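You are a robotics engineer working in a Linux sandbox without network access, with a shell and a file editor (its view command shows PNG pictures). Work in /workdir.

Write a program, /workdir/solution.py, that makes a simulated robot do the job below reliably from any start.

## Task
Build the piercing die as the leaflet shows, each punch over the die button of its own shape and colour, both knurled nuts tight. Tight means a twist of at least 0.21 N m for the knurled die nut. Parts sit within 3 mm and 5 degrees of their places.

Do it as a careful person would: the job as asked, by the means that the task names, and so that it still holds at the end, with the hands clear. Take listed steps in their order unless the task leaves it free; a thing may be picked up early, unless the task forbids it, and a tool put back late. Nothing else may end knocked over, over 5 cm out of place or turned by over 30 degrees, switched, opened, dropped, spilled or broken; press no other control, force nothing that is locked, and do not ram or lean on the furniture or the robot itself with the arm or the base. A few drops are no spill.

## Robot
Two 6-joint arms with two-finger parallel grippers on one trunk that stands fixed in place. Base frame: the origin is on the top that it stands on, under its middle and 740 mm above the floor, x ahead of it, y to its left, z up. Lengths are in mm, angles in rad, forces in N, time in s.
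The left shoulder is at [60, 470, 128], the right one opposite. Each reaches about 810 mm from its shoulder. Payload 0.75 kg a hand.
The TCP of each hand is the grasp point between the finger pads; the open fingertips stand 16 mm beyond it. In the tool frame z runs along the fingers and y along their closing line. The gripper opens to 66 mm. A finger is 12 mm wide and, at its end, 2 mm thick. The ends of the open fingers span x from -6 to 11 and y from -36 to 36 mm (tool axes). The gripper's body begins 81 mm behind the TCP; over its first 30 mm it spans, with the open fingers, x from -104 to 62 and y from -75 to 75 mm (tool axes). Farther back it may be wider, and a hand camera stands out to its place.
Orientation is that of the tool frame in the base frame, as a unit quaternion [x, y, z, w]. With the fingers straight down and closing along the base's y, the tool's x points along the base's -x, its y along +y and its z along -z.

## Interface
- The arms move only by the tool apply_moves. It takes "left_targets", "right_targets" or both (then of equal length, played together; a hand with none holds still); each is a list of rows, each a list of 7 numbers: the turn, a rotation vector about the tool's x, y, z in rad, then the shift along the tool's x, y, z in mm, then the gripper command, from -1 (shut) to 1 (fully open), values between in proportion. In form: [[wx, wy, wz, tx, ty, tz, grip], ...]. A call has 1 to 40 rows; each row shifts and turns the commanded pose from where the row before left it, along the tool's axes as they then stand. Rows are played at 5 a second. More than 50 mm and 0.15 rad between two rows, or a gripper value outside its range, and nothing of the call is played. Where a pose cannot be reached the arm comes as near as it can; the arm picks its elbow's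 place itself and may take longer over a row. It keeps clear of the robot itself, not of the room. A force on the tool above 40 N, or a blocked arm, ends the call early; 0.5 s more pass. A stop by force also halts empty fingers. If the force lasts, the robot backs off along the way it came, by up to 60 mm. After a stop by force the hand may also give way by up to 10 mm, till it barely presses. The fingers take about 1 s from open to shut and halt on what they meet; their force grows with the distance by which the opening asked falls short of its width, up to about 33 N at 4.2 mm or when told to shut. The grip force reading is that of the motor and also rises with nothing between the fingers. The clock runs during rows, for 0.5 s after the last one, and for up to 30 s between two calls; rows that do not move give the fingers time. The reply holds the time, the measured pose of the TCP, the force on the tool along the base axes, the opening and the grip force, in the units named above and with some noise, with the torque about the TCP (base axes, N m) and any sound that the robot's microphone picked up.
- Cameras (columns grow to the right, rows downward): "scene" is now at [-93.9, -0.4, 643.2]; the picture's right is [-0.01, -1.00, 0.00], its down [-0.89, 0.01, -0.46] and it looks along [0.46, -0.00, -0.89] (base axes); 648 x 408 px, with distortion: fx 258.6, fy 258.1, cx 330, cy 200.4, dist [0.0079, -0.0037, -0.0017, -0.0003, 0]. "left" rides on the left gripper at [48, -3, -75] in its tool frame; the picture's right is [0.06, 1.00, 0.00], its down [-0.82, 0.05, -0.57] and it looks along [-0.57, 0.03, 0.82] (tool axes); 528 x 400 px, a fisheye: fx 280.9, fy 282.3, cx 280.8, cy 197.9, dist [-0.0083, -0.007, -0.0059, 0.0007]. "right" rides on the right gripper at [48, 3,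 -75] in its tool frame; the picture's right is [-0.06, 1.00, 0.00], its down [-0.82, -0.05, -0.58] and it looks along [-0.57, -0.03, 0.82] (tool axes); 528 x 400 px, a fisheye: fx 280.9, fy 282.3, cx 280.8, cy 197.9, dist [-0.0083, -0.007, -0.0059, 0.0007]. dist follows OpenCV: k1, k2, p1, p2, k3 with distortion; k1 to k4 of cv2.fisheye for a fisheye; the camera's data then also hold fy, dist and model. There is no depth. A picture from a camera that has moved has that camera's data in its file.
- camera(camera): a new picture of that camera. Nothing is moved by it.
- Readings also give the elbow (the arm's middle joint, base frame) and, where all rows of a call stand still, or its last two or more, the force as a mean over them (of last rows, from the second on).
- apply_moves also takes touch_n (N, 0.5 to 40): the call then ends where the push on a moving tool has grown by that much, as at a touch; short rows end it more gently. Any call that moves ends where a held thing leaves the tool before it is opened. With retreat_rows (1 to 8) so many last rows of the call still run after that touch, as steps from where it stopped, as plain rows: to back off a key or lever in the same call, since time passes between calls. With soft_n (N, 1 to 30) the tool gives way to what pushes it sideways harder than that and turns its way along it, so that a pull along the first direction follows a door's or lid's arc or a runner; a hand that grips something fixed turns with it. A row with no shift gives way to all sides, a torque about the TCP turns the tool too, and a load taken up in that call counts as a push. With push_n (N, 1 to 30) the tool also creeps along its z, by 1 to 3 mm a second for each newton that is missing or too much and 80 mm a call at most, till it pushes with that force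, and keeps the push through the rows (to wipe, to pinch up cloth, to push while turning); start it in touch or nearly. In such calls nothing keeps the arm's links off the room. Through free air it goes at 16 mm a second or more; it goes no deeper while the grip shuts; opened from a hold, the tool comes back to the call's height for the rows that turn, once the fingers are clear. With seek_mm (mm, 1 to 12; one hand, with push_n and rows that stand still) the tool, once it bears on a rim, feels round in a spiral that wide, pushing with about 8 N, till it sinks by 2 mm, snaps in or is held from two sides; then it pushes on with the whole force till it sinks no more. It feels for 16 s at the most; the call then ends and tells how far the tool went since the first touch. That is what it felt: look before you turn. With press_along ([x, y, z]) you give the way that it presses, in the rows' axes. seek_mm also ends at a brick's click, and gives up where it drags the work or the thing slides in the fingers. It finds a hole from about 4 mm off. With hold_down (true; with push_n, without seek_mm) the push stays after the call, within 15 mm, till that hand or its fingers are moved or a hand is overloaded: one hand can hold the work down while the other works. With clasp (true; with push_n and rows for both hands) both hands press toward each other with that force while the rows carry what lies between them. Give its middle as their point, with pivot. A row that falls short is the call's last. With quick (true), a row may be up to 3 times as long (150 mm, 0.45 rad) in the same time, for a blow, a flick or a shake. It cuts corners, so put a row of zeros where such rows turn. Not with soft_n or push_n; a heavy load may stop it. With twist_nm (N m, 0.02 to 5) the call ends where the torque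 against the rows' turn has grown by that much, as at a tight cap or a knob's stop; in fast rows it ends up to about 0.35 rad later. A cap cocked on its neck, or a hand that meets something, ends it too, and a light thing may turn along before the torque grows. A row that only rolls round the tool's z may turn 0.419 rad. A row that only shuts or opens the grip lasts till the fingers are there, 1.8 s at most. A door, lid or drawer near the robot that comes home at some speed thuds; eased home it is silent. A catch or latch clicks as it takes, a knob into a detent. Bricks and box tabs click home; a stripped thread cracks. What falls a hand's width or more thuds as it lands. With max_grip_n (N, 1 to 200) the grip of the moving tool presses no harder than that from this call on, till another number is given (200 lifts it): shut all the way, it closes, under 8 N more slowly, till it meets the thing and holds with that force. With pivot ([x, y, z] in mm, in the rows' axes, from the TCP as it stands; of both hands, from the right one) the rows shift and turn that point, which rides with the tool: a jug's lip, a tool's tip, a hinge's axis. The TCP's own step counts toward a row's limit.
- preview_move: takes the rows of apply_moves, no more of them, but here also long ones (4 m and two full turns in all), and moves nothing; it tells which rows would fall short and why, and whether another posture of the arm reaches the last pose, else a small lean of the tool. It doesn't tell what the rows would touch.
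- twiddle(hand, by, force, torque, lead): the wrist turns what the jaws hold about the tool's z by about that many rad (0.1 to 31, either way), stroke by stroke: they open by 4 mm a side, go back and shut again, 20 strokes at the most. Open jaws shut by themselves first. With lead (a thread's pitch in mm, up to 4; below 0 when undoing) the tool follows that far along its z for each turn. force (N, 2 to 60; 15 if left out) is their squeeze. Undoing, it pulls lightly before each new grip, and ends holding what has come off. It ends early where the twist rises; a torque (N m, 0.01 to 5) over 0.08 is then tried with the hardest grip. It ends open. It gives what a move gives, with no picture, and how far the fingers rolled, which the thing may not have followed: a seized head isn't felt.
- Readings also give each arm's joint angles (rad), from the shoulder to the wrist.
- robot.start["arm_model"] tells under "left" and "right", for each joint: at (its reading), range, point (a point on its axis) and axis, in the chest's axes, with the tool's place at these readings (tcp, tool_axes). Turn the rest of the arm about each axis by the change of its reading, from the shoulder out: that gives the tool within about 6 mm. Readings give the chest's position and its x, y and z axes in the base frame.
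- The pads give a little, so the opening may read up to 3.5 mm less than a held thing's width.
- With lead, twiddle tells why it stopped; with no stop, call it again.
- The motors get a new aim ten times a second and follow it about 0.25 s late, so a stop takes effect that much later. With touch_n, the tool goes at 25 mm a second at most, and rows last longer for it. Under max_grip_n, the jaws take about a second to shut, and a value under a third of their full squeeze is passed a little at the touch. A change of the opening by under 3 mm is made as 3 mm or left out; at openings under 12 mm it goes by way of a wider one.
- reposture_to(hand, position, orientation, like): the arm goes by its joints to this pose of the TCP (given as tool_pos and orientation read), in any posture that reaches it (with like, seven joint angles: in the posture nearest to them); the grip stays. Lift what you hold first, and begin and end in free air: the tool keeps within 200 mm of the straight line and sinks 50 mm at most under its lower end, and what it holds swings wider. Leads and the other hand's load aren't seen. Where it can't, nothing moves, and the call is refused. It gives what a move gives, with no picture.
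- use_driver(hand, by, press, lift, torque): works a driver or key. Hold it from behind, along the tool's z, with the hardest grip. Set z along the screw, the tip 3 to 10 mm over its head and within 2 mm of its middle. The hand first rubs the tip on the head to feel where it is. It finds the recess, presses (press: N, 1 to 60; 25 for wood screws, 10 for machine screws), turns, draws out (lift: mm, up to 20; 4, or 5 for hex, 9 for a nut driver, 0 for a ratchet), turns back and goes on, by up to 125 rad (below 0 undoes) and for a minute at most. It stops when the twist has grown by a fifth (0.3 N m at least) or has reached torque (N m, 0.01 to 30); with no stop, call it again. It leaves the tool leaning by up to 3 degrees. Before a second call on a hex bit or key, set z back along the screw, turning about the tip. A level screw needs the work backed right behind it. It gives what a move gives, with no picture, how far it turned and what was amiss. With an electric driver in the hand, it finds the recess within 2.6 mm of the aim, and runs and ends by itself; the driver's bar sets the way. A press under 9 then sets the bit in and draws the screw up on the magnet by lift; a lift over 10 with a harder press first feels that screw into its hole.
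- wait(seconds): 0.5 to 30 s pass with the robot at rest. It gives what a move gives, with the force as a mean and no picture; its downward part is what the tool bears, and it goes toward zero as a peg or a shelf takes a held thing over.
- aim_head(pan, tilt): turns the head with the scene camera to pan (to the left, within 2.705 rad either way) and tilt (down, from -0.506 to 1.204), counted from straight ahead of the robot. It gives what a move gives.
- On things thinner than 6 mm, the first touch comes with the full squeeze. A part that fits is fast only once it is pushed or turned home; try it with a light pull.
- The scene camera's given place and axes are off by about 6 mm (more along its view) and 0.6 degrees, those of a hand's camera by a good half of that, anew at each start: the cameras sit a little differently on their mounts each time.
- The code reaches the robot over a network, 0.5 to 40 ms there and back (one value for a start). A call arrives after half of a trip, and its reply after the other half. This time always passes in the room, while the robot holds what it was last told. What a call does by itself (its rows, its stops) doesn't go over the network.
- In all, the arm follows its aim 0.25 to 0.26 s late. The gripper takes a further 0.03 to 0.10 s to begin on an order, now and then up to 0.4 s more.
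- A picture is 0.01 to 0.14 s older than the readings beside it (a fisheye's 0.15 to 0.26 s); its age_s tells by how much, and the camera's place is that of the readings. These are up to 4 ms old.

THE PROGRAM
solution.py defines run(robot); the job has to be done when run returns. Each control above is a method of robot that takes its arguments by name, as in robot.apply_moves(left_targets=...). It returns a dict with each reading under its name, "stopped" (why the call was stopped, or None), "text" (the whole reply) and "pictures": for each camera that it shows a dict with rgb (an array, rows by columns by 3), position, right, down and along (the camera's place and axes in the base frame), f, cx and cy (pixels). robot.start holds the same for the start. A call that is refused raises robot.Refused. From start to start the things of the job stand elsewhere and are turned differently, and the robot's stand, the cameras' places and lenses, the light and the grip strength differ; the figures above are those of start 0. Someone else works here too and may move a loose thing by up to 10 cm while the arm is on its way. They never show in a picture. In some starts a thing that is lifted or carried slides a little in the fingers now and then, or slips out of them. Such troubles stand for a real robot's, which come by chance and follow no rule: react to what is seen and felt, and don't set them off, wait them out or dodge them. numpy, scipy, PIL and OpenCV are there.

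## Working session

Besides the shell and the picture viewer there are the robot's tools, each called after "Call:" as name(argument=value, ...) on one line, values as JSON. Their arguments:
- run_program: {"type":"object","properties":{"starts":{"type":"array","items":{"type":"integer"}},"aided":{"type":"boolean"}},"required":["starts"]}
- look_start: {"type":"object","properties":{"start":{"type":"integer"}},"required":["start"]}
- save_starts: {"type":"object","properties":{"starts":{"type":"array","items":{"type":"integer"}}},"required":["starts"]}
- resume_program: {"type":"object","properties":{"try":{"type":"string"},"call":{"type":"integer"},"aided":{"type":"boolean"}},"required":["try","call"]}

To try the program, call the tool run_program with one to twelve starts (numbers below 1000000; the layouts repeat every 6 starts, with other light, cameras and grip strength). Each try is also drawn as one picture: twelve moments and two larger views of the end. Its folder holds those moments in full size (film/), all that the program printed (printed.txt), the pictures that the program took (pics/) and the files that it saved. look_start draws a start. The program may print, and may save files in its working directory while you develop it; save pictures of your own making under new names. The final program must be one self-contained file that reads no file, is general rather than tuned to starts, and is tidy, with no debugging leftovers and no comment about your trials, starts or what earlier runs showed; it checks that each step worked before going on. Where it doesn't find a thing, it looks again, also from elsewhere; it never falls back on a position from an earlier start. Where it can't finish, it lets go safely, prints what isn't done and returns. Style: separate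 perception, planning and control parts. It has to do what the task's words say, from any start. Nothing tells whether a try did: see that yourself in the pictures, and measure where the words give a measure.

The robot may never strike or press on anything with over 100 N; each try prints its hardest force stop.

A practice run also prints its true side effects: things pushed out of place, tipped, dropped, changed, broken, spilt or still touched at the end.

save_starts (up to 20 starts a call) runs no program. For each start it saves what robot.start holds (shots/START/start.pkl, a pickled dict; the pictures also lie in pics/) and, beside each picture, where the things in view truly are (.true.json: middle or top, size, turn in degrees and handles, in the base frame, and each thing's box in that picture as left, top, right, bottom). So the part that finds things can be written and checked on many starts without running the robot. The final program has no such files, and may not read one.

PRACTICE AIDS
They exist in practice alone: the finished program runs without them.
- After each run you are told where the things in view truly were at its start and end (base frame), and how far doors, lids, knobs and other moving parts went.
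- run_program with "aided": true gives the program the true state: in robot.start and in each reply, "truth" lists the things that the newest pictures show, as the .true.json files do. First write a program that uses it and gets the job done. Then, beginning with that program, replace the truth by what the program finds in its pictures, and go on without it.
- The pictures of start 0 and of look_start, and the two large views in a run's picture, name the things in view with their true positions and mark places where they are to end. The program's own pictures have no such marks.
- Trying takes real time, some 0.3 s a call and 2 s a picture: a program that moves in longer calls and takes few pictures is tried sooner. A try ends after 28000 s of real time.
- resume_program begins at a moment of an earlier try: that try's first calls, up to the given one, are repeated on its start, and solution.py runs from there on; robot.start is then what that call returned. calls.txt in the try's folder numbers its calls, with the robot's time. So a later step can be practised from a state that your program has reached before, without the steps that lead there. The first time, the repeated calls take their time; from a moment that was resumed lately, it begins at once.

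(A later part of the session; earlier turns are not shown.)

```bash
cd /workdir && wc -l src/* && cat src/00_head* src/10_shapes*
```

```text
   129 src/00_head.py
   321 src/10_shapes.py
   223 src/20_perception.py
   170 src/25_survey.py
   213 src/30_arm.py
   230 src/35_world.py
   292 src/40_planning.py
   292 src/50_control.py
   360 src/55_skills.py
   203 src/60_job.py
  2433 total
"""Assemble the piercing die with two soft arms, guided by their cameras.

Lengths are in mm and angles in rad.  A pose is a 4 x 4 matrix, a twist is a
shift followed by a rotation vector.  The die's frame has x along the base
(round station at -x, cross station at +x), the stripper pins at -y and its
origin on the table.

Sections: geometry, part models, perception, arm model, planning, control, job.
"""
from collections import Counter, namedtuple
from contextlib import suppress
from functools import cached_property, lru_cache
from itertools import islice, permutations, product

import cv2
import numpy as np
from scipy.ndimage import gaussian_filter1d
from scipy.spatial import ConvexHull

DEG = np.pi / 180
UP = np.array([0.0, 0.0, 1.0])


class Setback(Exception):
    """A step did not work out; it may be tried again."""


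# ================================================================= geometry

def frame(rotation=None, position=(0, 0, 0)):
    pose = np.eye(4)
    if rotation is not None:
        pose[:3, :3] = rotation
    pose[:3, 3] = position
    return pose


def rotation_of(vector):
    return cv2.Rodrigues(np.array(vector, float))[0]


def vector_of(rotation):
    skew = np.array([rotation[2, 1] - rotation[1, 2], rotation[0, 2] - rotation[2, 0],
                     rotation[1, 0] - rotation[0, 1]]) / 2
    sine, cosine = np.linalg.norm(skew), (np.trace(rotation) - 1) / 2
    if sine > 1e-4:
        return skew / sine * np.arctan2(sine, cosine)
    return skew if cosine > 0 else cv2.Rodrigues(np.array(rotation))[0].ravel()


def nearest_rotation(matrix):
    left, _, right = np.linalg.svd(matrix)
    return left @ right


def quaternion_rotation(quaternion):
    axis, sine = np.array(quaternion[:3], float), np.linalg.norm(quaternion[:3])
    return rotation_of(axis * 2 * np.arctan2(sine, quaternion[3]) / max(sine, 1e-12))


def rotation_quaternion(rotation):
    vector = vector_of(rotation)
    angle = np.linalg.norm(vector)
    return [*(vector * np.sin(angle / 2) / max(angle, 1e-12)).tolist(), float(np.cos(angle / 2))]


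def shift(x=0.0, y=0.0, z=0.0):
    return frame(position=(x, y, z))


def turn(x=0.0, y=0.0, z=0.0):
    return frame(rotation_of((x, y, z)))


def planar(x, y, yaw=0.0, z=0.0):
    return frame(rotation_of((0, 0, yaw)), (x, y, z))


def invert(pose):
    return frame(pose[:3, :3].T, -pose[:3, :3].T @ pose[:3, 3])


def carry(pose, points):
    return np.asarray(points, float) @ pose[:3, :3].T + pose[:3, 3]


def from_twist(twist):
    return frame(rotation_of(twist[3:]), twist[:3])


def to_twist(pose):
    return np.r_[pose[:3, 3], vector_of(pose[:3, :3])]


def about(pivot, twist):
    """The motion that applies a twist in the axes of a pivot frame."""
    return pivot @ from_twist(twist) @ invert(pivot)


def adjoint(pose):
    """Maps small twists from a frame's own axes to its parent's."""
    rotation, (x, y, z) = pose[:3, :3], pose[:3, 3]
    matrix = np.zeros((6, 6))
    matrix[:3, :3] = matrix[3:, 3:] = rotation
    matrix[:3, 3:] = np.array([[0, -z, y], [z, 0, -x], [-y, x, 0]]) @ rotation
    return matrix


def heading(pose):
    """The turn about the vertical, read from the y axis so that a lean does not matter."""
    return np.arctan2(-pose[0, 1], pose[1, 1])


def tilt(pose):
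    return np.arccos(np.clip(pose[2, 2], -1, 1))


def wrap(angle, period=2 * np.pi):
    return (angle + period / 2) % period - period / 2


def distance(first, second):
    return float(np.linalg.norm(first[:3, 3] - second[:3, 3]))


def spread(across, up, lean, yaw):
    """Covariance of a twist from its standard deviations."""
    return np.diag(np.array([across, across, up, lean, lean, yaw]) ** 2 + 1e-10)


# ============================================================== part models

BASE_TOP, BLOCK_TOP, PIN_TOP = 22.0, 35.0, 50.0
STATION_X = {'round': -34.0, 'diamond': 0.0, 'cross': 34.0}
PILLAR_X, STUD_X, PIN_X, PIN_Y = 85.0, 58.0, 58.0, -10.0
BEVEL = 0.6
TIP_X, TIP_Z = 3.4, 16.0


def rectangle(length, width, corner=0.0, x=0.0, y=0.0):
    a, b = length / 2, width / 2
    half = [(a, corner - b), (a, b - corner), (a - corner, b), (corner - a, b)] if corner \
        else [(a, -b), (a, b)]
    return np.vstack([half, -np.array(half)]) + (x, y)


def polygon(diameter, sides, x=0.0, y=0.0, phase=0.0):
    angles = phase + np.arange(sides) * 2 * np.pi / sides
    return np.c_[np.cos(angles), np.sin(angles)] * diameter / 2 + (x, y)


def cross(span, arm, x=0.0):
    a, b = span / 2, arm / 2
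    half = [(a, -b), (a, b), (b, b), (b, a), (-b, a), (-b, b)]
    return np.vstack([half, -np.array(half)]) + (x, 0)


Solid = namedtuple('Solid', 'normals offsets centre radius corners')
Edges = namedtuple('Edges', 'points tangents rises labels')


def convex(corners):
    """The convex solid that has these corners."""
    corners = np.asarray(corners, float)
    planes = np.unique(np.round(ConvexHull(corners).equations, 5) + 0.0, axis=0)
    centre = (corners.min(0) + corners.max(0)) / 2
    return Solid(planes[:, :3], -planes[:, 3], centre, np.linalg.norm(corners - centre, axis=1).max(), corners)


class Shape:
    """The visible edges of a thing, true to within its roughness, and the convex solids that it fills."""

    def __init__(self, spacing=1.5, most_per_line=200, roughness=0.0):
        self.spacing, self.most_per_line, self.roughness = spacing, most_per_line, roughness
        self.pieces, self.rods, self.solids = [], [], []

    def _add(self, points, tangents, rise, label):
        count = len(points)
        self.pieces.append(Edges(points, tangents, np.full(count, float(rise)), np.full(count, label)))

    def line(self, start, end, rise=0.0, label='edge'):
        """A straight edge; rise is the height of a parallel edge that may be taken for it."""
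        start, end = np.array(start, float), np.array(end, float)
        length = np.linalg.norm(end - start)
        count = int(np.clip((length - 2) / self.spacing, 1, self.most_per_line))
        along = (1 + (length - 2) * (np.arange(count) + 0.5) / count) / length
        self._add(start + along[:, None] * (end - start),
                  np.tile((end - start) / length, (count, 1)), rise, label)

    def outline(self, corners, z, rise=0.0, label='edge'):
        for start, end in zip(corners, np.roll(corners, -1, 0)):
            self.line((*start, z), (*end, z), rise, label)

    def rim(self, diameter, z, x=0.0, y=0.0, rise=0.0, label='edge'):
        count = max(12, int(np.pi * diameter / self.spacing))
        ring = polygon(2, count)
        self._add(np.c_[ring * diameter / 2 + (x, y), np.full(count, z)],
                  np.c_[-ring[:, 1], ring[:, 0], np.zeros(count)], rise, label)

    def fill(self, corners, low, high):
        self.hull([(*corner, z) for corner in corners for z in (low, high)])

    def hull(self, corners):
        self.solids.append(convex(corners))

    def block(self, corners, low, high, uprights=True, label='edge'):
        self.outline(corners, high, label=label)
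        self.outline(corners, low, high - low, label)
        self.fill(corners, low, high)
        for corner in corners if uprights else ():
            self.line((*corner, low), (*corner, high), label=label)

    def plate(self, length, width, corner, height):
        """A slab with cut corners and a bevel round its top."""
        top = rectangle(length - 2 * BEVEL, width - 2 * BEVEL, corner)
        self.outline(top, height)
        self.outline(rectangle(length, width, corner), 1.5, height)
        self.fill(top, 0, height - BEVEL)

    def rod(self, diameter, low, high, x=0.0, y=0.0, top=None, foot=None, label='edge'):
        """A cylinder; top and foot are the diameters of its end faces, 0 if they don't show."""
        top, foot = (diameter if end is None else end for end in (top, foot))
        if top:
            self.rim(top, high, x, y, label=label)
        if foot:
            self.rim(foot, low, x, y, high - low, label)
        self.rods.append((x, y, diameter / 2, low, high, label))
        self.fill(polygon(diameter, 16, x, y), low, high)

    def station(self, kind, z, x=0.0, play=0.0):
        """The opening that a punch goes through."""
        if kind == 'round':
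            self.rim(14.8 + play, z, x, label=kind)
        elif kind == 'diamond':
            self.outline(polygon(18.6 + 1.4 * play, 4, x), z, label=kind)
        else:
            self.outline(cross(16.7 + play, 8.2 + play, x), z, label=kind)

    @cached_property
    def fixed_edges(self):
        return Edges(*(np.concatenate(column) for column in zip(*self.pieces)))

    def edges(self, eye):
        """All edges, with the outlines of the cylinders as they look from eye."""
        pieces = [self.fixed_edges]
        for x, y, radius, low, high, label in self.rods:
            away = max(np.hypot(eye[0] - x, eye[1] - y), 1.001 * radius)
            bearing = np.arctan2(eye[1] - y, eye[0] - x)
            heights = np.arange(low + 1.5, high - 1, self.spacing)
            count = len(heights)
            for angle in bearing + np.arccos(radius / away) * np.array([-1, 1]):
                foot = (x + radius * np.cos(angle), y + radius * np.sin(angle))
                pieces.append(Edges(np.c_[np.tile(foot, (count, 1)), heights], np.tile(UP, (count, 1)),
                                    np.zeros(count), np.full(count, label)))
        return Edges(*(np.concatenate(column) for column in zip(*pieces)))

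    @cached_property
    def corners(self):
        return np.vstack([solid.corners for solid in self.solids])

    @cached_property
    def bounds(self):
        return self.corners.min(0), self.corners.max(0)

    @property
    def middle(self):
        return np.mean(self.bounds, 0)

    @property
    def height(self):
        return self.bounds[1][2]


def base_shape():
    shape = Shape(2.0)
    shape.plate(216.6, 96.2, 7.7, BASE_TOP)
    for x in STATION_X.values():
        shape.outline(rectangle(25.9, 25.9, x=x), BASE_TOP, label='pocket')
    for side in (-1, 1):
        shape.rim(17, BASE_TOP, side * PILLAR_X, label='bore')
        shape.block(rectangle(13.3, 41.5, x=side * 58.2), BASE_TOP, BLOCK_TOP)
        shape.rim(5.7, PIN_TOP - 0.4, side * PIN_X, PIN_Y, label='pin')
        shape.fill(polygon(7, 8, side * PIN_X, PIN_Y), BLOCK_TOP, PIN_TOP - 0.4)
        for y in (-35.1, 35.1):
            shape.block(polygon(12.6, 6, side * 94.2, y, np.pi / 2), BASE_TOP, BASE_TOP + 2, False, 'bolt')
    return shape


def rack_shape():
    shape = Shape(2.0)
    shape.plate(202, 39.4, 3.0, 33)
    for side in (-1, 1):
        shape.block(rectangle(16, 38, x=side * 109), 0, 4, False)
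    return shape


def pillar_shape():
    shape = Shape()
    shape.rod(15.9, 1.5, 99.6, top=0)
    shape.rim(15.9, 99.6, rise=2)
    shape.rim(13.8, 101.4)
    shape.fill(polygon(13.8, 12), 0, 101.4)
    return shape


def button_shape(kind):
    shape = Shape(1.2)
    shape.block(rectangle(24.2, 24.2), 0.4, 19)
    shape.station(kind, 19, play=-0.8)
    return shape


def stripper_shape():
    shape = Shape(1.5, 36)
    shape.plate(132.3, 42, 3.7, 10)
    for kind, x in STATION_X.items():
        shape.station(kind, 9.8, x, -0.8)
    for side in (-1, 1):
        shape.rim(8.3, 9.8, side * PIN_X, PIN_Y, label='pin')
    return shape


def spring_shape():
    shape = Shape(1.2, roughness=0.4)
    shape.rod(26.6, 1.8, 43.3)
    shape.rim(16.2, 43.3, label='bore')
    return shape


def punch_plate_shape():
    shape = Shape(1.5, 44)
    shape.plate(202.3, 40, 5.6, 12)
    for kind, x in STATION_X.items():
        shape.station(kind, 12.4, x, 0.6)
    for side in (-1, 1):
        shape.rim(16.2, 11.6, side * PILLAR_X, label='bore')
        shape.rod(7.6, 12, 46.5, side * STUD_X, top=6, foot=0, label='stud')
    return shape


def punch_shape(kind):
    shape = Shape(1.0)
    shape.rod(22, 40, 50, top=21.5)
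    if kind == 'round':
        shape.rod(13.6, 0, 40, top=0, label='shank')
    else:
        shape.block(polygon(17.4, 4) if kind == 'diamond' else rectangle(15.8, 7.2), 0, 40, label='shank')
    if kind == 'cross':
        shape.block(rectangle(7.2, 15.8), 0, 40, label='shank')
    return shape


def shoe_shape():
    shape = Shape(1.2, 36)
    shape.plate(202.3, 40, 5.6, 12)
    for side in (-1, 1):
        shape.rim(16.2, 11.3, side * PILLAR_X, label='bore')
        shape.rim(9.2, 11.3, side * STUD_X, label='bore')
    shape.rod(18.4, 12, 31.5)
    shape.rim(16.8, 32.6)
    return shape


def nut_shape():
    shape = Shape(1.2, roughness=0.15)
    shape.rod(27.4, 7.5, 19)
    shape.rim(8.6, 19, label='bore')
    shape.rod(18, 0, 7.5, top=0)
    return shape


def robot_shape(shoulders):
    """The head's pole and the feet of the arms."""
    shape = Shape()
    shape.fill(polygon(104, 16), 0, 40)
    shape.fill(rectangle(72, 72), 0, 80)
    shape.hull([(x, y, 0) for x in (-26, 26) for y in (-24, 24)]
               + [(x, y, 400) for x in (-120, -45) for y in (-20, 20)])
    for x, y, _ in shoulders:
        shape.fill(rectangle(204, 204, 58, x, y), 0, 22)
        shape.fill(polygon(160, 16, x, y), 0, 170)
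        shape.fill(rectangle(150, 110, x=x - 125, y=y), 0, 90)
    return shape


@lru_cache(maxsize=128)
def finger_shape(gap):
    """Both fingers in the tool's frame; the solids are a little oversize."""
    shape = Shape()
    for side in (-1, 1):
        def at(x, y, z):
            return (x + TIP_X, side * (y + gap / 2), z)
        shape.line(at(2, 0, 16), at(-5, 0, 16.4))
        shape.line(at(-5, 0, 16.4), at(-25.5, 5.6, -40))
        shape.line(at(4.9, 1.7, 16), at(12, 17.5, -20))
        shape.hull([at(x, y, 17) for x in (-6, 6) for y in (-0.5, 2.7)]
                   + [at(x, y, -22) for x in (-20, 13.5) for y in (3.2, 19.5)]
                   + [at(x, y, -38) for x in (-26, 17) for y in (4.8, 23)])
        shape.hull([at(x, y, -38) for x in (-26, 20) for y in (4.8, 24)]
                   + [at(x, y, z) for x in (-31, 30) for y in (5.5, 27) for z in (-46, -62)])
    return shape


def toppled(degrees, height, spin=0.0):
    """The pose of a part that has fallen over, with the middle of its foot at that height."""
    return shift(z=height) @ turn(y=degrees * DEG) @ turn(z=spin * DEG)


# turns: how many equal positions a kind has about its upright axis, 0 for any.
# closings: in how many directions the jaws can close on it, 0 for any.
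# width: how wide it is where the fingers take it.  tips: how high above its foot they may end, the best first.
# falls: how it may come to lie.  reversible: whether either end may be its top.
class Kind(namedtuple('Kind', 'name shape tint turns closings width tips mass falls reversible',
                      defaults=(0, (), 0, (), False))):
    @property
    def long(self):
        return self.closings == 2


BASE = Kind('die base', base_shape(), 'light', 1, 0)
RACK = Kind('rack', rack_shape(), 'cream', 2, 0)
PILLAR = Kind('pillar', pillar_shape(), 'metal', 0, 0, 16, (52, 68, 84), 0.15, [toppled(90, 8)], True)
STRIPPER = Kind('stripper', stripper_shape(), 'bronze', 1, 2, 42, (2,), 0.2)
SPRING = Kind('spring', spring_shape(), 'red', 0, 0, 27, (27,), 0.05, [toppled(90, 13.5)], True)
PLATE = Kind('punch plate', punch_plate_shape(), 'light', 1, 2, 40, (2.2,), 0.3)
SHOE = Kind('top shoe', shoe_shape(), 'blue', 2, 2, 40, (2.2,), 0.3)
NUT = Kind('nut', nut_shape(), 'dark', 0, 0, 27.5, (4,), 0.04, [toppled(90, 13.8), toppled(180, 19)])
STATION_TINTS = {'round': 'yellow', 'diamond': 'dark', 'cross': 'blue'}
PUNCH_FALLS = {'round': [toppled(84, 6.8)], 'diamond': [toppled(83, 6.1, 45)],
               'cross': [toppled(85.5, 7.9), toppled(85.5, 8.1, 45)]}
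BUTTONS = {name: Kind(name + ' button', button_shape(name), tint, 4, 4, 24, (8.5,), 0.05, [toppled(90, 12)], True)
           for name, tint in STATION_TINTS.items()}
PUNCHES = {name: Kind(name + ' punch', punch_shape(name), tint, 0 if name == 'round' else 4, 0, 22, (42,), 0.05,
                      PUNCH_FALLS[name]) for name, tint in STATION_TINTS.items()}
RACK_SOCKETS = [shift(x, 0, 5) for x in (-81, -41, 0, 41, 81)]

# place: where a part ends, in the die's frame.  entry: how far above that it first engages.
# release: how far above that it is let go, to be pressed or screwed home.
Seat = namedtuple('Seat', 'kind place entry release', defaults=(0,))
SIDES = (-1, 1)
STEPS = [
    [Seat(PILLAR, shift(side * PILLAR_X, 0, 4), 18) for side in SIDES],
    [Seat(BUTTONS[name], shift(x, 0, 12), 10, 4) for name, x in STATION_X.items()],
    [Seat(STRIPPER, shift(0, 0, BLOCK_TOP), 15)],
    [Seat(SPRING, shift(side * PILLAR_X, 0, BASE_TOP), 83) for side in SIDES],
    [Seat(PLATE, shift(0, 0, 67), 38)],
    [Seat(PUNCHES[name], shift(x, 0, 39), 40) for name, x in STATION_X.items()],
    [Seat(SHOE, shift(0, 0, 89), 24)],
    [Seat(NUT, shift(side * STUD_X, 0, 101), 12, 9) for side in SIDES],
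]
```

```bash
cd /workdir && cat src/50_control*
```

```text
# ================================================================== control

SUBSETS = np.array(list(product((False, True), repeat=6)))
SHOULDER, ELBOW, ROLL, LIGHT_JOINTS = 1, 2, 5, [0, 4, 5]
STIFFNESS = np.array([150, 250, 300, 100, 100, 15])  # N m per rad


class Arm:
    """One arm with its gripper and its camera; its moves make up for sag and friction."""

    def __init__(self, robot, side):
        self.robot, self.side = robot, side
        self.kinematics = Kinematics(robot.start, side)
        self.calibration = Calibration(self.kinematics)
        self.friction = Friction()
        self.opening = OPEN_GAP
        self.load = self.held = None
        self._read(robot.start)
        self._aim_at_reading()
        self.mount = invert(self.command) @ View.stated_pose(robot.start['pictures'][side])

    def _read(self, reply):
        side = self.side
        self.reply = reply
        self.reading = frame(quaternion_rotation(reply[side + '_orientation']), reply[side + '_tool_pos'])
        self.joints = self.kinematics.reconcile(self.reading, np.array(reply[side + '_joint angles'])[JOINTS])
        self.gap = reply[side + '_finger_gap']
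        self.carry_load()

    def carry_load(self):
        if self.load:
            self.load.pose = self.pose @ self.held

    def _aim_at_reading(self):
        self.aim = self.joints.copy()
        self.command = self.kinematics.pose(self.aim)

    @property
    def pose(self):
        return self.calibration.pose(self.joints)

    def _rows(self, aims, stride=45.0, swing=0.14):
        rows, command = [], self.command
        for aim in aims:
            for step in between(command, self.kinematics.pose(aim), stride, swing):
                twist = np.round(to_twist(invert(command) @ step), 9)
                rows.append([*twist[3:].tolist(), *twist[:3].tolist(), 2 * self.opening / OPEN_GAP - 1])
                command = step
        return rows

    def _play(self, aims, **options):
        """Send the joints through some aims; returns why the robot stopped early, if it did."""
        rows, stop = self._rows(aims), None
        self.aim, self.command = aims[-1], self.kinematics.pose(aims[-1])
        while rows and not stop:
            try:
                self._read(self.robot.apply_moves(**{self.side + '_targets': rows[:40]}, **options))
                stop = self.reply['stopped'] or ('out of reach' if 'short by' in self.reply['text'] else None)
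            except self.robot.Refused as refusal:
                stop = str(refusal)
            rows = rows[40:]
        if stop:
            trace('lost aim', tell(self.reply))  #dev
            self.rebase()
        if self.load and not self.holds(self.load.kind.width):
            raise self.drop_load().lose('has slipped out of the fingers')
        return stop

    def drop_load(self):
        """Count the hand as empty; returns what it held."""
        thing, self.load, self.calibration.payload = self.load, None, 0.0
        return thing

    def rebase(self):
        """After a stop the robot has changed the command by itself: agree on it anew."""
        self._aim_at_reading()
        try:
            self._read(self.robot.reposture_to(
                hand=self.side, position=self.command[:3, 3].tolist(), like=self.reply[self.side + '_joint angles'],
                orientation=rotation_quaternion(self.command[:3, :3])))
            trace('rebase', tell(self.reply), show(invert(self.command) @ self.reading))  #dev
        except self.robot.Refused:
            self._aim_at_reading()

    def _postures(self, poses):
        postures = [self.joints]
        for pose in poses:
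            postures.append(self.calibration.solve(pose, postures[-1]))
            if postures[-1] is None:
                raise Setback('a pose is out of reach')
        return postures[1:]

    def can_follow(self, poses, margin=0.0):
        """Ask the robot whether it would get through these poses, with a margin to itself at the last."""
        last = poses[-1]
        towards = [(post - last[:3, 3]) * (1, 1, 0) for post in (self.kinematics.points[0], np.zeros(3))]
        probes = [shift(*(margin * (way / np.linalg.norm(way) - UP))) @ last for way in towards] if margin else []
        try:
            postures = self._postures(poses + probes)
            sampled = postures[len(poses) - 1::-(len(poses) // 36 + 1)][::-1] + postures[len(poses):]
            rows = self._rows(sampled, 1000, 3)
            return 'every row is in reach' in self.robot.preview_move(**{self.side + '_targets': rows})['text']
        except (Setback, self.robot.Refused):
            return False

    def _drive(self, postures, learn=True):
        aims, aim, last = [], self.aim, self.joints
        for wanted in postures:
            steps = np.where(np.abs(wanted - last) > 0.0006, wanted - last, 0)
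            lead = self.friction.lead(self.calibration.burden(wanted), np.sign(steps))
            aim, last = np.where(steps, wanted + lead, aim), np.where(steps, wanted, last)
            aims.append(aim)
        before = self.joints
        stop = self._play(aims + aims[-1:] * (2 if len(aims) > 1 else 1))
        if stop:
            raise Setback(f'the {self.side} arm was stopped: {stop}')
        if learn:
            stuck = (self.joints - before) * np.sign(steps) < 0.0006 if len(postures) == 1 else np.zeros(6, bool)
            self.friction.learn(self.calibration.burden(self.joints), np.sign(steps), self.aim - self.joints, stuck)

    def follow(self, poses):
        """Go through the poses, starting and ending gently."""
        postures = [self.joints, *self._postures(poses)]
        count = len(poses)
        stations = [0.3, *range(1, count), count - 0.45, count - 0.15, count]
        self._drive([np.array([np.interp(at, range(count + 1), column) for column in zip(*postures)]) for at in stations])

    def move(self, target, stride=15.0):
        self.follow(between(self.pose, target, stride))

    def height(self, point):
        return carry(self.pose, point)[2]

    def _motion(self, point):
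        return self.calibration.motion(self.joints, frame(position=carry(self.pose, point)))

    def _best_steps(self, target, point, tolerance, subsets, scatter):
        """A step toward target by those joints whose help outweighs their scatter."""
        wanted = self._postures([target])[0] - self.joints
        motion = self._motion(point) / np.array(tolerance)[:, None]
        miss, noise = motion @ wanted, (np.linalg.norm(motion, axis=0) * scatter) ** 2
        options = []
        for subset in subsets:
            steps = np.zeros(6)
            steps[subset] = np.linalg.lstsq(motion[:, subset], miss, rcond=None)[0]
            options.append((np.sum((miss - motion @ steps) ** 2) + 0.6 * noise[subset].sum(), steps))
        return min(options, key=lambda option: option[0])[1]

    def _step(self, steps):
        worthwhile = np.abs(steps).max() > 0.0006
        if worthwhile:
            self._drive([self.joints + steps])
        return worthwhile

    def settle(self, target, point, tolerance, tries=1):
        """Close in on target; point is the spot, in the tool's frame, that the tolerance is for."""
        for _ in range(tries):
            if not self._step(self._best_steps(target, point, tolerance, SUBSETS, Friction.SCATTER)):
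                return

    def _ease(self, joint, direction):
        """Take the strain off one joint, so that it stays put or is ready to go that way."""
        aim = self.aim.copy()
        aim[joint] = (self.joints + self.friction.lead(self.calibration.burden(self.joints), np.full(6, direction)))[joint]
        return aim

    def line_up(self, target, point, tolerance, tries):
        """Trim the light joints until the shoulder alone would lower the tool onto target.

        They move in coarse, uneven steps, so the joints that do the same job take turns.
        """
        subsets, others = SUBSETS[SUBSETS[:, SHOULDER] & ~SUBSETS[:, ELBOW]], np.arange(6) != SHOULDER
        self.aim = self._ease(ELBOW, 0)
        self.aim = self._ease(SHOULDER, 0.6)
        self._play([self.aim])
        for count in range(tries):
            scatter = Friction.SCATTER * ((0.45, 0, 1, 1.2, 0.75, 1) if count % 3 == 1 else (1, 0, 1, 0.8, 0.75, 1))
            steps = self._best_steps(target, point, tolerance, subsets, scatter) * others
            trace_arm(self, f'  trim {(steps * 1e3).round()}', target, point)  #dev
            if not self._step(steps):
                return

    def sink(self, point, height, push):
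        """Lower a point in the tool's frame by the shoulder alone; returns False if so many newtons are not enough."""
        lever = -self._motion(point)[2, SHOULDER]
        for _ in range(14):
            left, sliding = self.height(point) - height, self._ease(SHOULDER, 1)[SHOULDER]
            room = sliding + push * lever / 1000 / STIFFNESS[SHOULDER] - self.aim[SHOULDER]
            if left < 0.7 or room < 0.001:
                break
            aim = self.aim.copy()
            aim[SHOULDER] = max(aim[SHOULDER], sliding - 0.005)
            aim[SHOULDER] += min(min(left, 2.5) / lever, room)
            if self._play([aim, aim]):
                break
        return self.height(point) - height < 0.7

    def rub(self, point, radius, wiggle):
        """Go once round a circle with the light joints, turning to and fro by wiggle; the push stays as it is."""
        middle, motion = self.aim, self._motion(point)[np.ix_([0, 1, 5], LIGHT_JOINTS)]
        angles = np.linspace(0, 2.5 * np.pi, 16)
        swings = np.zeros((len(angles) + 2, 6))
        swings[1:-1, LIGHT_JOINTS] = np.linalg.solve(
            motion, [radius * np.cos(angles), radius * np.sin(angles), wiggle * np.sin(2.4 * angles)]).T
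        bands = self.friction.values[:, 2] * np.sign(np.diff(swings, axis=0))
        self._play([*(middle + swings[1:] + bands), middle])

    def glide(self, target, point, tolerance, stride, push):
        """Go straight up or down to target in short steps; returns False if a push of so many newtons is not enough."""
        def ahead():
            return carry(target, point)[2] - self.height(point)
        sense, stalls, friction = np.sign(ahead()), 0, self.friction.state()
        for _ in range(int(abs(ahead())) + 12):
            left, force = ahead(), min(push, 4.0 * (stalls - 1))
            if sense * left < 0.8:
                return True
            step = sense * np.clip(abs(left), 2, stride)
            if force > 0:
                self.friction.restore(friction)
                self.press(target, point, -sense * force)
            else:
                self.settle(shift(z=step - left) @ target, point, tolerance)
            trace_arm(self, f'glide {force}', target, point)  #dev
            if sense * (left - ahead()) > max(0.9, 0.25 * abs(step)):
                stalls, friction = 0, self.friction.state()
            elif force >= push:
                break
            else:
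                stalls += 1
        self.friction.restore(friction)
        return False

    def _pressing(self, target, point, force):
        """The command that bears straight down on a point in the tool's frame, keeping it over target."""
        level = shift(z=self.height(point) - carry(target, point)[2]) @ target
        levers = self.kinematics.levers(self.joints, point)
        directions = np.sign(levers * force) * (np.abs(levers) > 0.1)
        lead = self.friction.lead(self.calibration.burden(self.joints), directions)
        return self._postures([level])[0] + lead + levers * force / STIFFNESS

    def press(self, target, point, force):
        aim = self._pressing(target, point, force)
        self._play([(self.aim + aim) / 2, aim, aim, aim])

    def relax(self):
        """Take the strain off the joints without moving them."""
        self._play([self.joints + self.friction.lead(self.calibration.burden(self.joints), np.zeros(6))])

    def roll(self, angle, point, **options):
        """Turn the hand clockwise, seen from behind, round a point in its frame; the push stays as it is.

        Returns why the robot stopped early, if it did.
        """
        angles, centring = np.linspace(0, angle, int(abs(angle) / 0.135) + 2)[1:], LIGHT_JOINTS[:2]
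        orbit = np.array([carry(self.pose @ turn(z=part), point) for part in angles]) - carry(self.pose, point)
        swings = np.zeros((len(angles), 6))
        swings[:, centring] = np.linalg.solve(self._motion(point)[:2, centring], -orbit[:, :2].T).T
        swings[:, ROLL] = self.kinematics.sense * angles
        return self._play(self.aim + swings, **options)

    def roll_room(self, sense):
        """How far the hand can roll clockwise (sense 1) or back (-1), with a margin to the robot itself."""
        inward = -self.pose[:3, 3] * (1, 1, 0)
        start, points, poses = shift(*(8 * inward / np.linalg.norm(inward))) @ self.pose, hand_points(round(self.gap)), []
        for angle in np.arange(0.15, 2.5 - sense * self.kinematics.sense * self.joints[ROLL], 0.15):
            if pole_gap(carry(start @ turn(z=sense * angle), points)) < 8:
                break
            poses.append(start @ turn(z=sense * angle))
        while poses and not self.can_follow(poses):
            del poses[-2:]
        return 0.15 * len(poses)

    @property
    def twist(self):
        """The torque, in N m, with which the hand turns clockwise."""
        return float(np.dot(self.reply[self.side + '_wrist_torque'], -self.pose[:3, 2]))

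    def grip(self, opening):
        if min(opening, OPEN_GAP) != self.opening:
            self.opening = min(opening, OPEN_GAP)
            self._play([self.aim] * 3)

    def holds(self, width):
        return abs(self.gap + 1 - width) < 3.5

    def picture(self):
        return self.robot.camera(camera=self.side)['pictures'][self.side]

    def view(self, picture=None):
        tool = self.pose
        return View(picture or self.picture(), tool @ self.mount, [Body(finger_shape(round(self.gap)), tool)])
```

```bash
cd /workdir && cat src/55_skills*
```

```text
TIPS = (TIP_X, 0, TIP_Z)
PAD_OVERHANG = 1.2
RUBS = (1.5, 2.5, 3.5, 4.5)
# The twist is read from the motor, so it includes the wrist's own friction.
FIRM_TWIST = 0.45
# Where each arm first looks at the die from: sideways offset, distance, yaw and lean of the hand.
FIRST_LOOKS = ((0, 210, -45, 0), (0, 170, 0, 0), (30, 170, -90, 0), (40, 170, -90, -15),
               (0, 170, -135, 0), (0, 170, -45, 15), (-20, 165, -90, 0))


class Worker(Arm):
    """An arm that finds its way over the table, and takes and fits parts."""

    def __init__(self, robot, side):
        super().__init__(robot, side)
        self.sign = 1 if side == 'left' else -1
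        self.world = self.hold = None
        self.parked = False

    # ------------------------------------------------------------ getting about

    def outline(self, swing=0.0):
        """Points on the hand and its load, which may swing so far about the closing line."""
        points = [hand_points(round(self.gap))]
        for angle in {-swing, 0, swing} if self.load else ():
            points.append(load_points(self.load.kind, about(shift(*TIPS), (0, 0, 0, 0, angle, 0)) @ self.held))
        return np.vstack(points)

    def reach(self, target):
        """Go to target over all that is in the way; returns False, without moving, if there is no way."""
        chart = Chart(self.world.bodies(self.load))
        for swing in (0.5, 0.25, 0.0) if self.load else (0.0,):
            for route in islice(routes(self.calibration, self.pose, target, chart, self.outline(swing)), 8):
                if self.can_follow(route):
                    self.parked = False
                    self.calibration.new_visit()
                    self.follow(route)
                    return True
        return False

    def travel(self, target):
        if not self.reach(target):
            raise Setback(f'the {self.side} arm finds no way')

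    def park(self):
        if not self.parked:
            self.travel(planar(300, 380 * self.sign, 0, 260) @ DOWN)
            self.parked = True

    def withdraw(self):
        start = self.pose
        self.move(shift(z=8) @ start, 4)
        self.move(drawn_in(self.calibration, shift(z=40) @ start, 0.985))

    # ------------------------------------------------------------------ looking

    def peer_at(self, point, reach, yaw, lean=0):
        """Bring the camera to look at a point; yaw and lean are in degrees.  Returns whether it could."""
        target = drawn_in(self.calibration, looking_at(point, reach, self.sign * yaw * DEG, lean * DEG))
        points = carry(target, self.outline())
        target = shift(z=max(0, Chart(self.world.bodies()).shortfall(points, TRANSIT_MARGIN) + 12)) @ target
        return posture(self.calibration, target) is not None and pole_gap(points) > 15 and self.reach(target)

    def get_bearings(self):
        """Learn how the camera sits on the hand and how the arm errs, by looking at the die from all round."""
        world, sights = self.world, 0
        self.calibration = Calibration(self.kinematics, world.die)
        for aside, reach, yaw, lean in FIRST_LOOKS:
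            if self.peer_at(carry(world.die, (0, 0, BASE_TOP)) + (0, aside * self.sign, 0), reach, yaw, lean):
                if not sights:
                    self.measure_mount()
                picture = self.picture()
                if world.sight_die(self, picture):
                    sights += 1
                    world.weigh_pins(self.view(picture))
        if sights < 3:
            raise Setback(f'the {self.side} camera does not find the die')
        world.orient_die()

    def measure_mount(self):
        pictures = []
        for opening in (40, 20, OPEN_GAP):
            self.grip(opening)
            pictures.append((self.picture(), self.gap))
        self.mount = find_mount(pictures, self.mount)

    def look_round(self):
        """A new view, with the arm's bearings renewed if the die is in it."""
        picture = self.picture()
        self.world.sight_die(self, picture)
        return self.view(picture)

    def look_at(self, thing):
        pose = self.world.examine(self, self.picture(), thing)
        if pose is None:
            raise thing.lose('is not where it was')
        return pose

    def look_over(self, thing, hold, height):
        """Hover above a grasp and look at the thing."""
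        target = drawn_in(self.calibration, shift(z=height) @ thing.pose @ hold, 0.975)
        if distance(self.pose, target) < 60 and np.linalg.norm(to_twist(invert(self.pose) @ target)[3:]) < 0.15:
            self.move(target)
        else:
            self.travel(target)
        self.grip(grip_opening(thing.kind))
        return self.look_at(thing)

    # ------------------------------------------------------- taking and leaving

    @property
    def foot(self):
        """The middle of the load's underside, in the tool's frame."""
        return self.held[:3, 3]

    def bearing(self, pose):
        """The tool's pose that brings the load to pose."""
        return pose @ invert(self.held)

    def planner(self):
        return Planner({self.side: self.calibration}, self.load.kind, self.world.bodies(self.load), self.world.table_top)

    def close_on(self, thing):
        self.relax()
        self.grip(0)
        trace('gap', self.gap)  #dev
        if not self.holds(thing.kind.width):
            self.grip(grip_opening(thing.kind))
            raise thing.lose('is not between the fingers')

    def take(self, thing, hold):
        """Close on a thing that has just been looked at, and lift it clear."""
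        kind = thing.kind
        grasp = self.look_over(thing, hold, 24) @ hold
        self.settle(shift(z=24) @ grasp, TIPS, (1.2, 1.2, 4, 0.03, 0.03, 0.03), 2)
        self.move(shift(z=3) @ grasp, 6)
        grasp = self.look_at(thing) @ hold
        self.settle(grasp, TIPS, (0.8, 0.8, 0.8, 0.02, 0.02, 0.015), 4)
        trace_arm(self, 'grasp', grasp, TIPS)  #dev
        strayed = to_twist(shift(*np.negative(TIPS)) @ invert(self.pose) @ grasp @ shift(*TIPS))
        self.close_on(thing)
        self.load, self.hold, self.calibration.payload = thing, hold, kind.mass
        self.held = about(shift(*TIPS), strayed * (1, 0, 1, 0, 1, not kind.closings)) @ invert(hold)
        self.carry_load()
        self.world.examine_load(self, self.picture(), fresh=True)
        self.draw_out(15)

    def draw_out(self, more):
        """Draw the load straight up until it is free, and so much more."""
        start, depth = self.pose, self.world.depth_of(self.load)
        if depth > 2 and not self.glide(shift(z=depth + 3) @ start, self.foot, (0.5, 0.5, 1.5, 0.012, 0.012, 0.012), 7, 24):
            raise Setback(f'the {self.load.kind.name} does not come out')
        self.move(shift(z=depth + more) @ start)

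    def let_go(self):
        """Open the fingers a little, if they are closed on something."""
        self.relax()
        self.drop_load()
        if self.gap > self.opening + 3:
            self.grip(self.gap + 12.5)

    def set_down(self, goal):
        """Put the load on the table."""
        thing = self.load
        self.travel(self.bearing(shift(z=25) @ goal))
        self.world.examine_load(self, self.picture())
        self.move(self.bearing(shift(z=5) @ goal), 6)
        self.settle(self.bearing(shift(z=4) @ goal), self.foot, (2, 2, 2, 0.008, 0.008, 0.03), 3)
        self.glide(self.bearing(shift(z=-2.5) @ goal), self.foot, (2, 2, 1, 0.01, 0.01, 0.03), 2.5, 2)
        trace_arm(self, 'set down', self.bearing(goal), self.foot)  #dev
        self.let_go()
        thing.pose, thing.seen_by = goal, None
        self.withdraw()

    def get_clear(self):
        """After a setback: leave the load on a free spot, or else on whatever is under it, and back away."""
        with suppress(Setback):
            if self.load:
                self.draw_out(10)
                for place in self.planner().resting_places(self.side, invert(self.held)):
                    with suppress(Setback):
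                        if self.load:
                            self.set_down(place)
        with suppress(Setback):
            if self.load:
                lowest = carry(self.load.pose, self.load.kind.shape.corners)[:, 2].min()
                self.glide(shift(z=-lowest) @ self.pose, self.foot, (2, 2, 1, 0.02, 0.02, 0.03), 6, 2)
        if self.load:
            self.load.lose('was left')
        with suppress(Setback):
            self.let_go()
        with suppress(Setback):
            self.withdraw()

    # ------------------------------------------------------------------ fitting

    def grasp_serves(self, seat, goal):
        """Whether the load can still be fitted as it now sits in the fingers."""
        slid = to_twist(self.hold @ self.held)
        if np.linalg.norm(slid[:3]) < 3 and np.linalg.norm(slid[3:]) < 4 * DEG:
            return True
        if seat.kind is NUT and tilt(self.bearing(goal) @ DOWN) > 8 * DEG:
            return False
        return np.isfinite(self.planner().cost(self.side, shift(z=seat.release + 1.5) @ goal, invert(self.held)))

    def take_aim(self, seat, goal):
        """Look at the die and the load; returns the goal, moved along with the parts that guide it."""
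        picture = self.picture()
        self.world.examine_load(self, picture)
        if not self.grasp_serves(seat, goal):
            raise Setback(f'the {seat.kind.name} has slid too far in the fingers')
        self.world.sight_die(self, picture)
        return self.world.play(self.view(picture), seat) @ goal

    def approach(self, seat, goal):
        """Carry the load to some way above its seat; returns the goal as seen from there."""
        above = shift(z=seat.entry + 22) @ goal
        if not seat.kind.long:
            self.travel(self.bearing(above))
            return self.take_aim(seat, goal)
        across = self.world.die[:3, 1] * np.sign(self.world.die[0, 1])
        self.travel(self.bearing(shift(*(45 * across)) @ above))
        aim = self.take_aim(seat, goal)
        self.move(self.bearing(shift(*(45 * across)) @ above))
        self.move(self.bearing(shift(z=seat.entry + 22) @ aim))
        return aim

    def poise(self, seat, goal, aim):
        """Hold the load level, a little above its seat; returns the goal as seen from there."""
        lean = 0.012 if seat.kind.long else 0.02
        for _ in range(4):
            target = self.bearing(shift(z=seat.entry + 7) @ aim)
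            self.move(target, 6)
            self.settle(target, self.foot, (1.5, 1.5, 2.5, lean / 2, lean / 2, 0.015), 3)
            aim = self.take_aim(seat, goal)
            off = to_twist(invert(shift(z=seat.entry + 7) @ aim) @ self.load.pose)
            if np.abs(off / (3, 3, 3.5, lean, lean, 0.04)).max() < 1:
                break
        return aim

    def land(self, seat, aim):
        """Bring the load down on the mouth of its seat with a light push; returns whether it went in."""
        rim, long = shift(z=seat.entry) @ aim, seat.kind.long
        tolerance = (0.35, 0.35, 0.5, *[0.015 if long else 0.025] * 2, 0.004 if long else 0.012)
        self.line_up(self.bearing(rim), self.foot, tolerance, 3)
        self.sink(self.foot, rim[2, 3] + 3.2, 4)
        self.line_up(self.bearing(rim), self.foot, tolerance, 16)
        trace_arm(self, 'lined', self.bearing(rim), self.foot)  #dev
        return self.sink_in(seat, aim)

    def sink_in(self, seat, aim):
        rim = aim[2, 3] + seat.entry
        self.sink(self.foot, rim - 4.2, 5)
        trace_arm(self, 'sunk', self.bearing(shift(z=seat.entry) @ aim), self.foot)  #dev
        return self.height(self.foot) < rim - (1.8 if seat.kind is NUT else 2.8)

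    def feel_for(self, seat, aim, radii):
        """Rub the load round on the mouth of its seat; returns whether it went in."""
        wiggle = (0.003 if seat.kind.long else 0.025) * bool(seat.kind.turns)
        for radius in radii:
            self.rub(self.foot, radius, radius * wiggle)
            trace('rubbed', radius)  #dev
            if self.sink_in(seat, aim):
                return True
        return False

    def lower(self, seat, aim):
        """Guide the load down its seat as far as it goes; returns whether it is seen to be far enough."""
        found = np.clip(to_twist(invert(aim) @ self.load.pose), -1.5, 1.5)
        goal = shift(z=seat.release or -2) @ aim @ from_twist(found * (0.5, 0.5, 0, 0, 0, 0.5))
        self.glide(self.bearing(goal), self.foot, (0.6, 0.6, 1, 0.012, 0.012, 0.005 if seat.kind.long else 0.012), 6, 8)
        trace_arm(self, 'down', self.bearing(aim), self.foot)  #dev
        self.relax()
        picture = self.picture()
        self.world.examine_load(self, picture)
        self.world.sight_die(self, picture)
        trace('HOME?', show(invert(aim) @ self.load.pose))  #dev
        return (self.load.pose - aim)[2, 3] < seat.release + 4 and tilt(self.load.pose) < 6 * DEG

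    def catch_thread(self):
        """Give a nut on its stud a part turn; less of one if it sits askew in the fingers and would wobble."""
        self.roll(min(self.roll_room(1), 0.05 / max(tilt(self.held @ DOWN), 0.03)), self.foot)
        trace_nut(self, 'caught')  #dev
        return True

    def insert(self, seat, goal):
        """Put the load into its seat, looking anew after each miss, and let go; returns where it went."""
        aim = self.approach(seat, goal)
        for attempt in range(5):
            aim = self.poise(seat, goal, aim)
            radii = () if seat.kind is PILLAR and attempt < 2 else RUBS[:2 + attempt // 2]
            if self.land(seat, aim) or self.feel_for(seat, aim, radii):
                if self.catch_thread() if seat.kind is NUT else self.lower(seat, aim):
                    self.let_go()
                    return aim
            trace('MISS', attempt)  #dev
            self.draw_out(6)
        raise Setback(f'the {seat.kind.name} does not go in')

    def press_home(self, goal):
        """Press a button down with both fingertips, one on each side of its hole; returns whether it is home."""
        axes = frame(self.pose[:3, :3])
        corner = np.add(TIPS, (np.clip(-60 * axes[2, 0], -4, 4), 0, PAD_OVERHANG))
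        on_top = shift(*carry(goal, (0, 0, 20))) @ axes @ shift(*-corner)
        home = carry(on_top, corner)[2]
        self.move(shift(z=15) @ on_top, 5)
        self.grip(17.5)
        self.line_up(shift(z=5) @ on_top, corner, (0.7, 0.7, 1, 0.05, 0.05, 0.05), 6)
        self.sink(corner, home, 5)
        for force in (10, 16, 21, 25, 29, 33):
            self.press(on_top, corner, force)
            trace_arm(self, f'home {force}', on_top, corner)  #dev
            proud = self.height(corner) - home
            if proud < (0.4 if force < 29 else 1.5):
                break
        self.relax()
        return proud < 2.2

    def wrench(self):
        """Turn on in small steps; returns whether the twist gets to be that of a tight nut."""
        for _ in range(12):
            self.roll(0.02, TIPS)
            trace_nut(self, 'wrench')  #dev
            if self.twist > FIRM_TWIST:
                return self.holds(NUT.width)
        return False

    def tighten(self, nut):
        """Run a nut down its stud, stroke by stroke, until it stands firm."""
        home = self.world.play(self.look_round(), nut.seat) @ self.world.die @ nut.seat.place

        def round_nut(rise=0.0):
            return hand_at(planar(*home[:2, 3], heading(self.pose), home[2, 3] + 10 + rise))

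        self.grip(grip_opening(NUT))
        self.settle(round_nut(24), TIPS, (1.2, 1.2, 4, 0.02, 0.02, 1), 2)
        self.move(round_nut(2), 6)
        back = self.roll_room(-1)
        stroke = back + self.roll_room(1)
        trace('stroke', back, stroke)  #dev
        for _ in range(int(min(90 / (stroke + 0.1), 60))):
            self.roll(-back, TIPS)
            self.settle(round_nut(), TIPS, (0.7, 0.7, 1.2, 0.02, 0.02, 1), 3)
            trace_arm(self, 'round nut', round_nut(), TIPS)  #dev
            self.close_on(nut)
            self.sink(TIPS, self.height(TIPS) - 2, 3)
            trace_nut(self, 'gripped')  #dev
            begun = self.joints[ROLL]
            resisted = self.roll(stroke, TIPS, twist_nm=0.25) or self.twist > 0.25
            trace_nut(self, 'turned', True)  #dev
            firm = resisted and self.wrench()
            if not self.holds(NUT.width):
                raise Setback('the fingers have slipped off the nut')
            back = abs(self.joints[ROLL] - begun)
            self.let_go()
            if firm:
                nut.pose = home
                return self.withdraw()
        raise Setback('the nut does not get tight')
```

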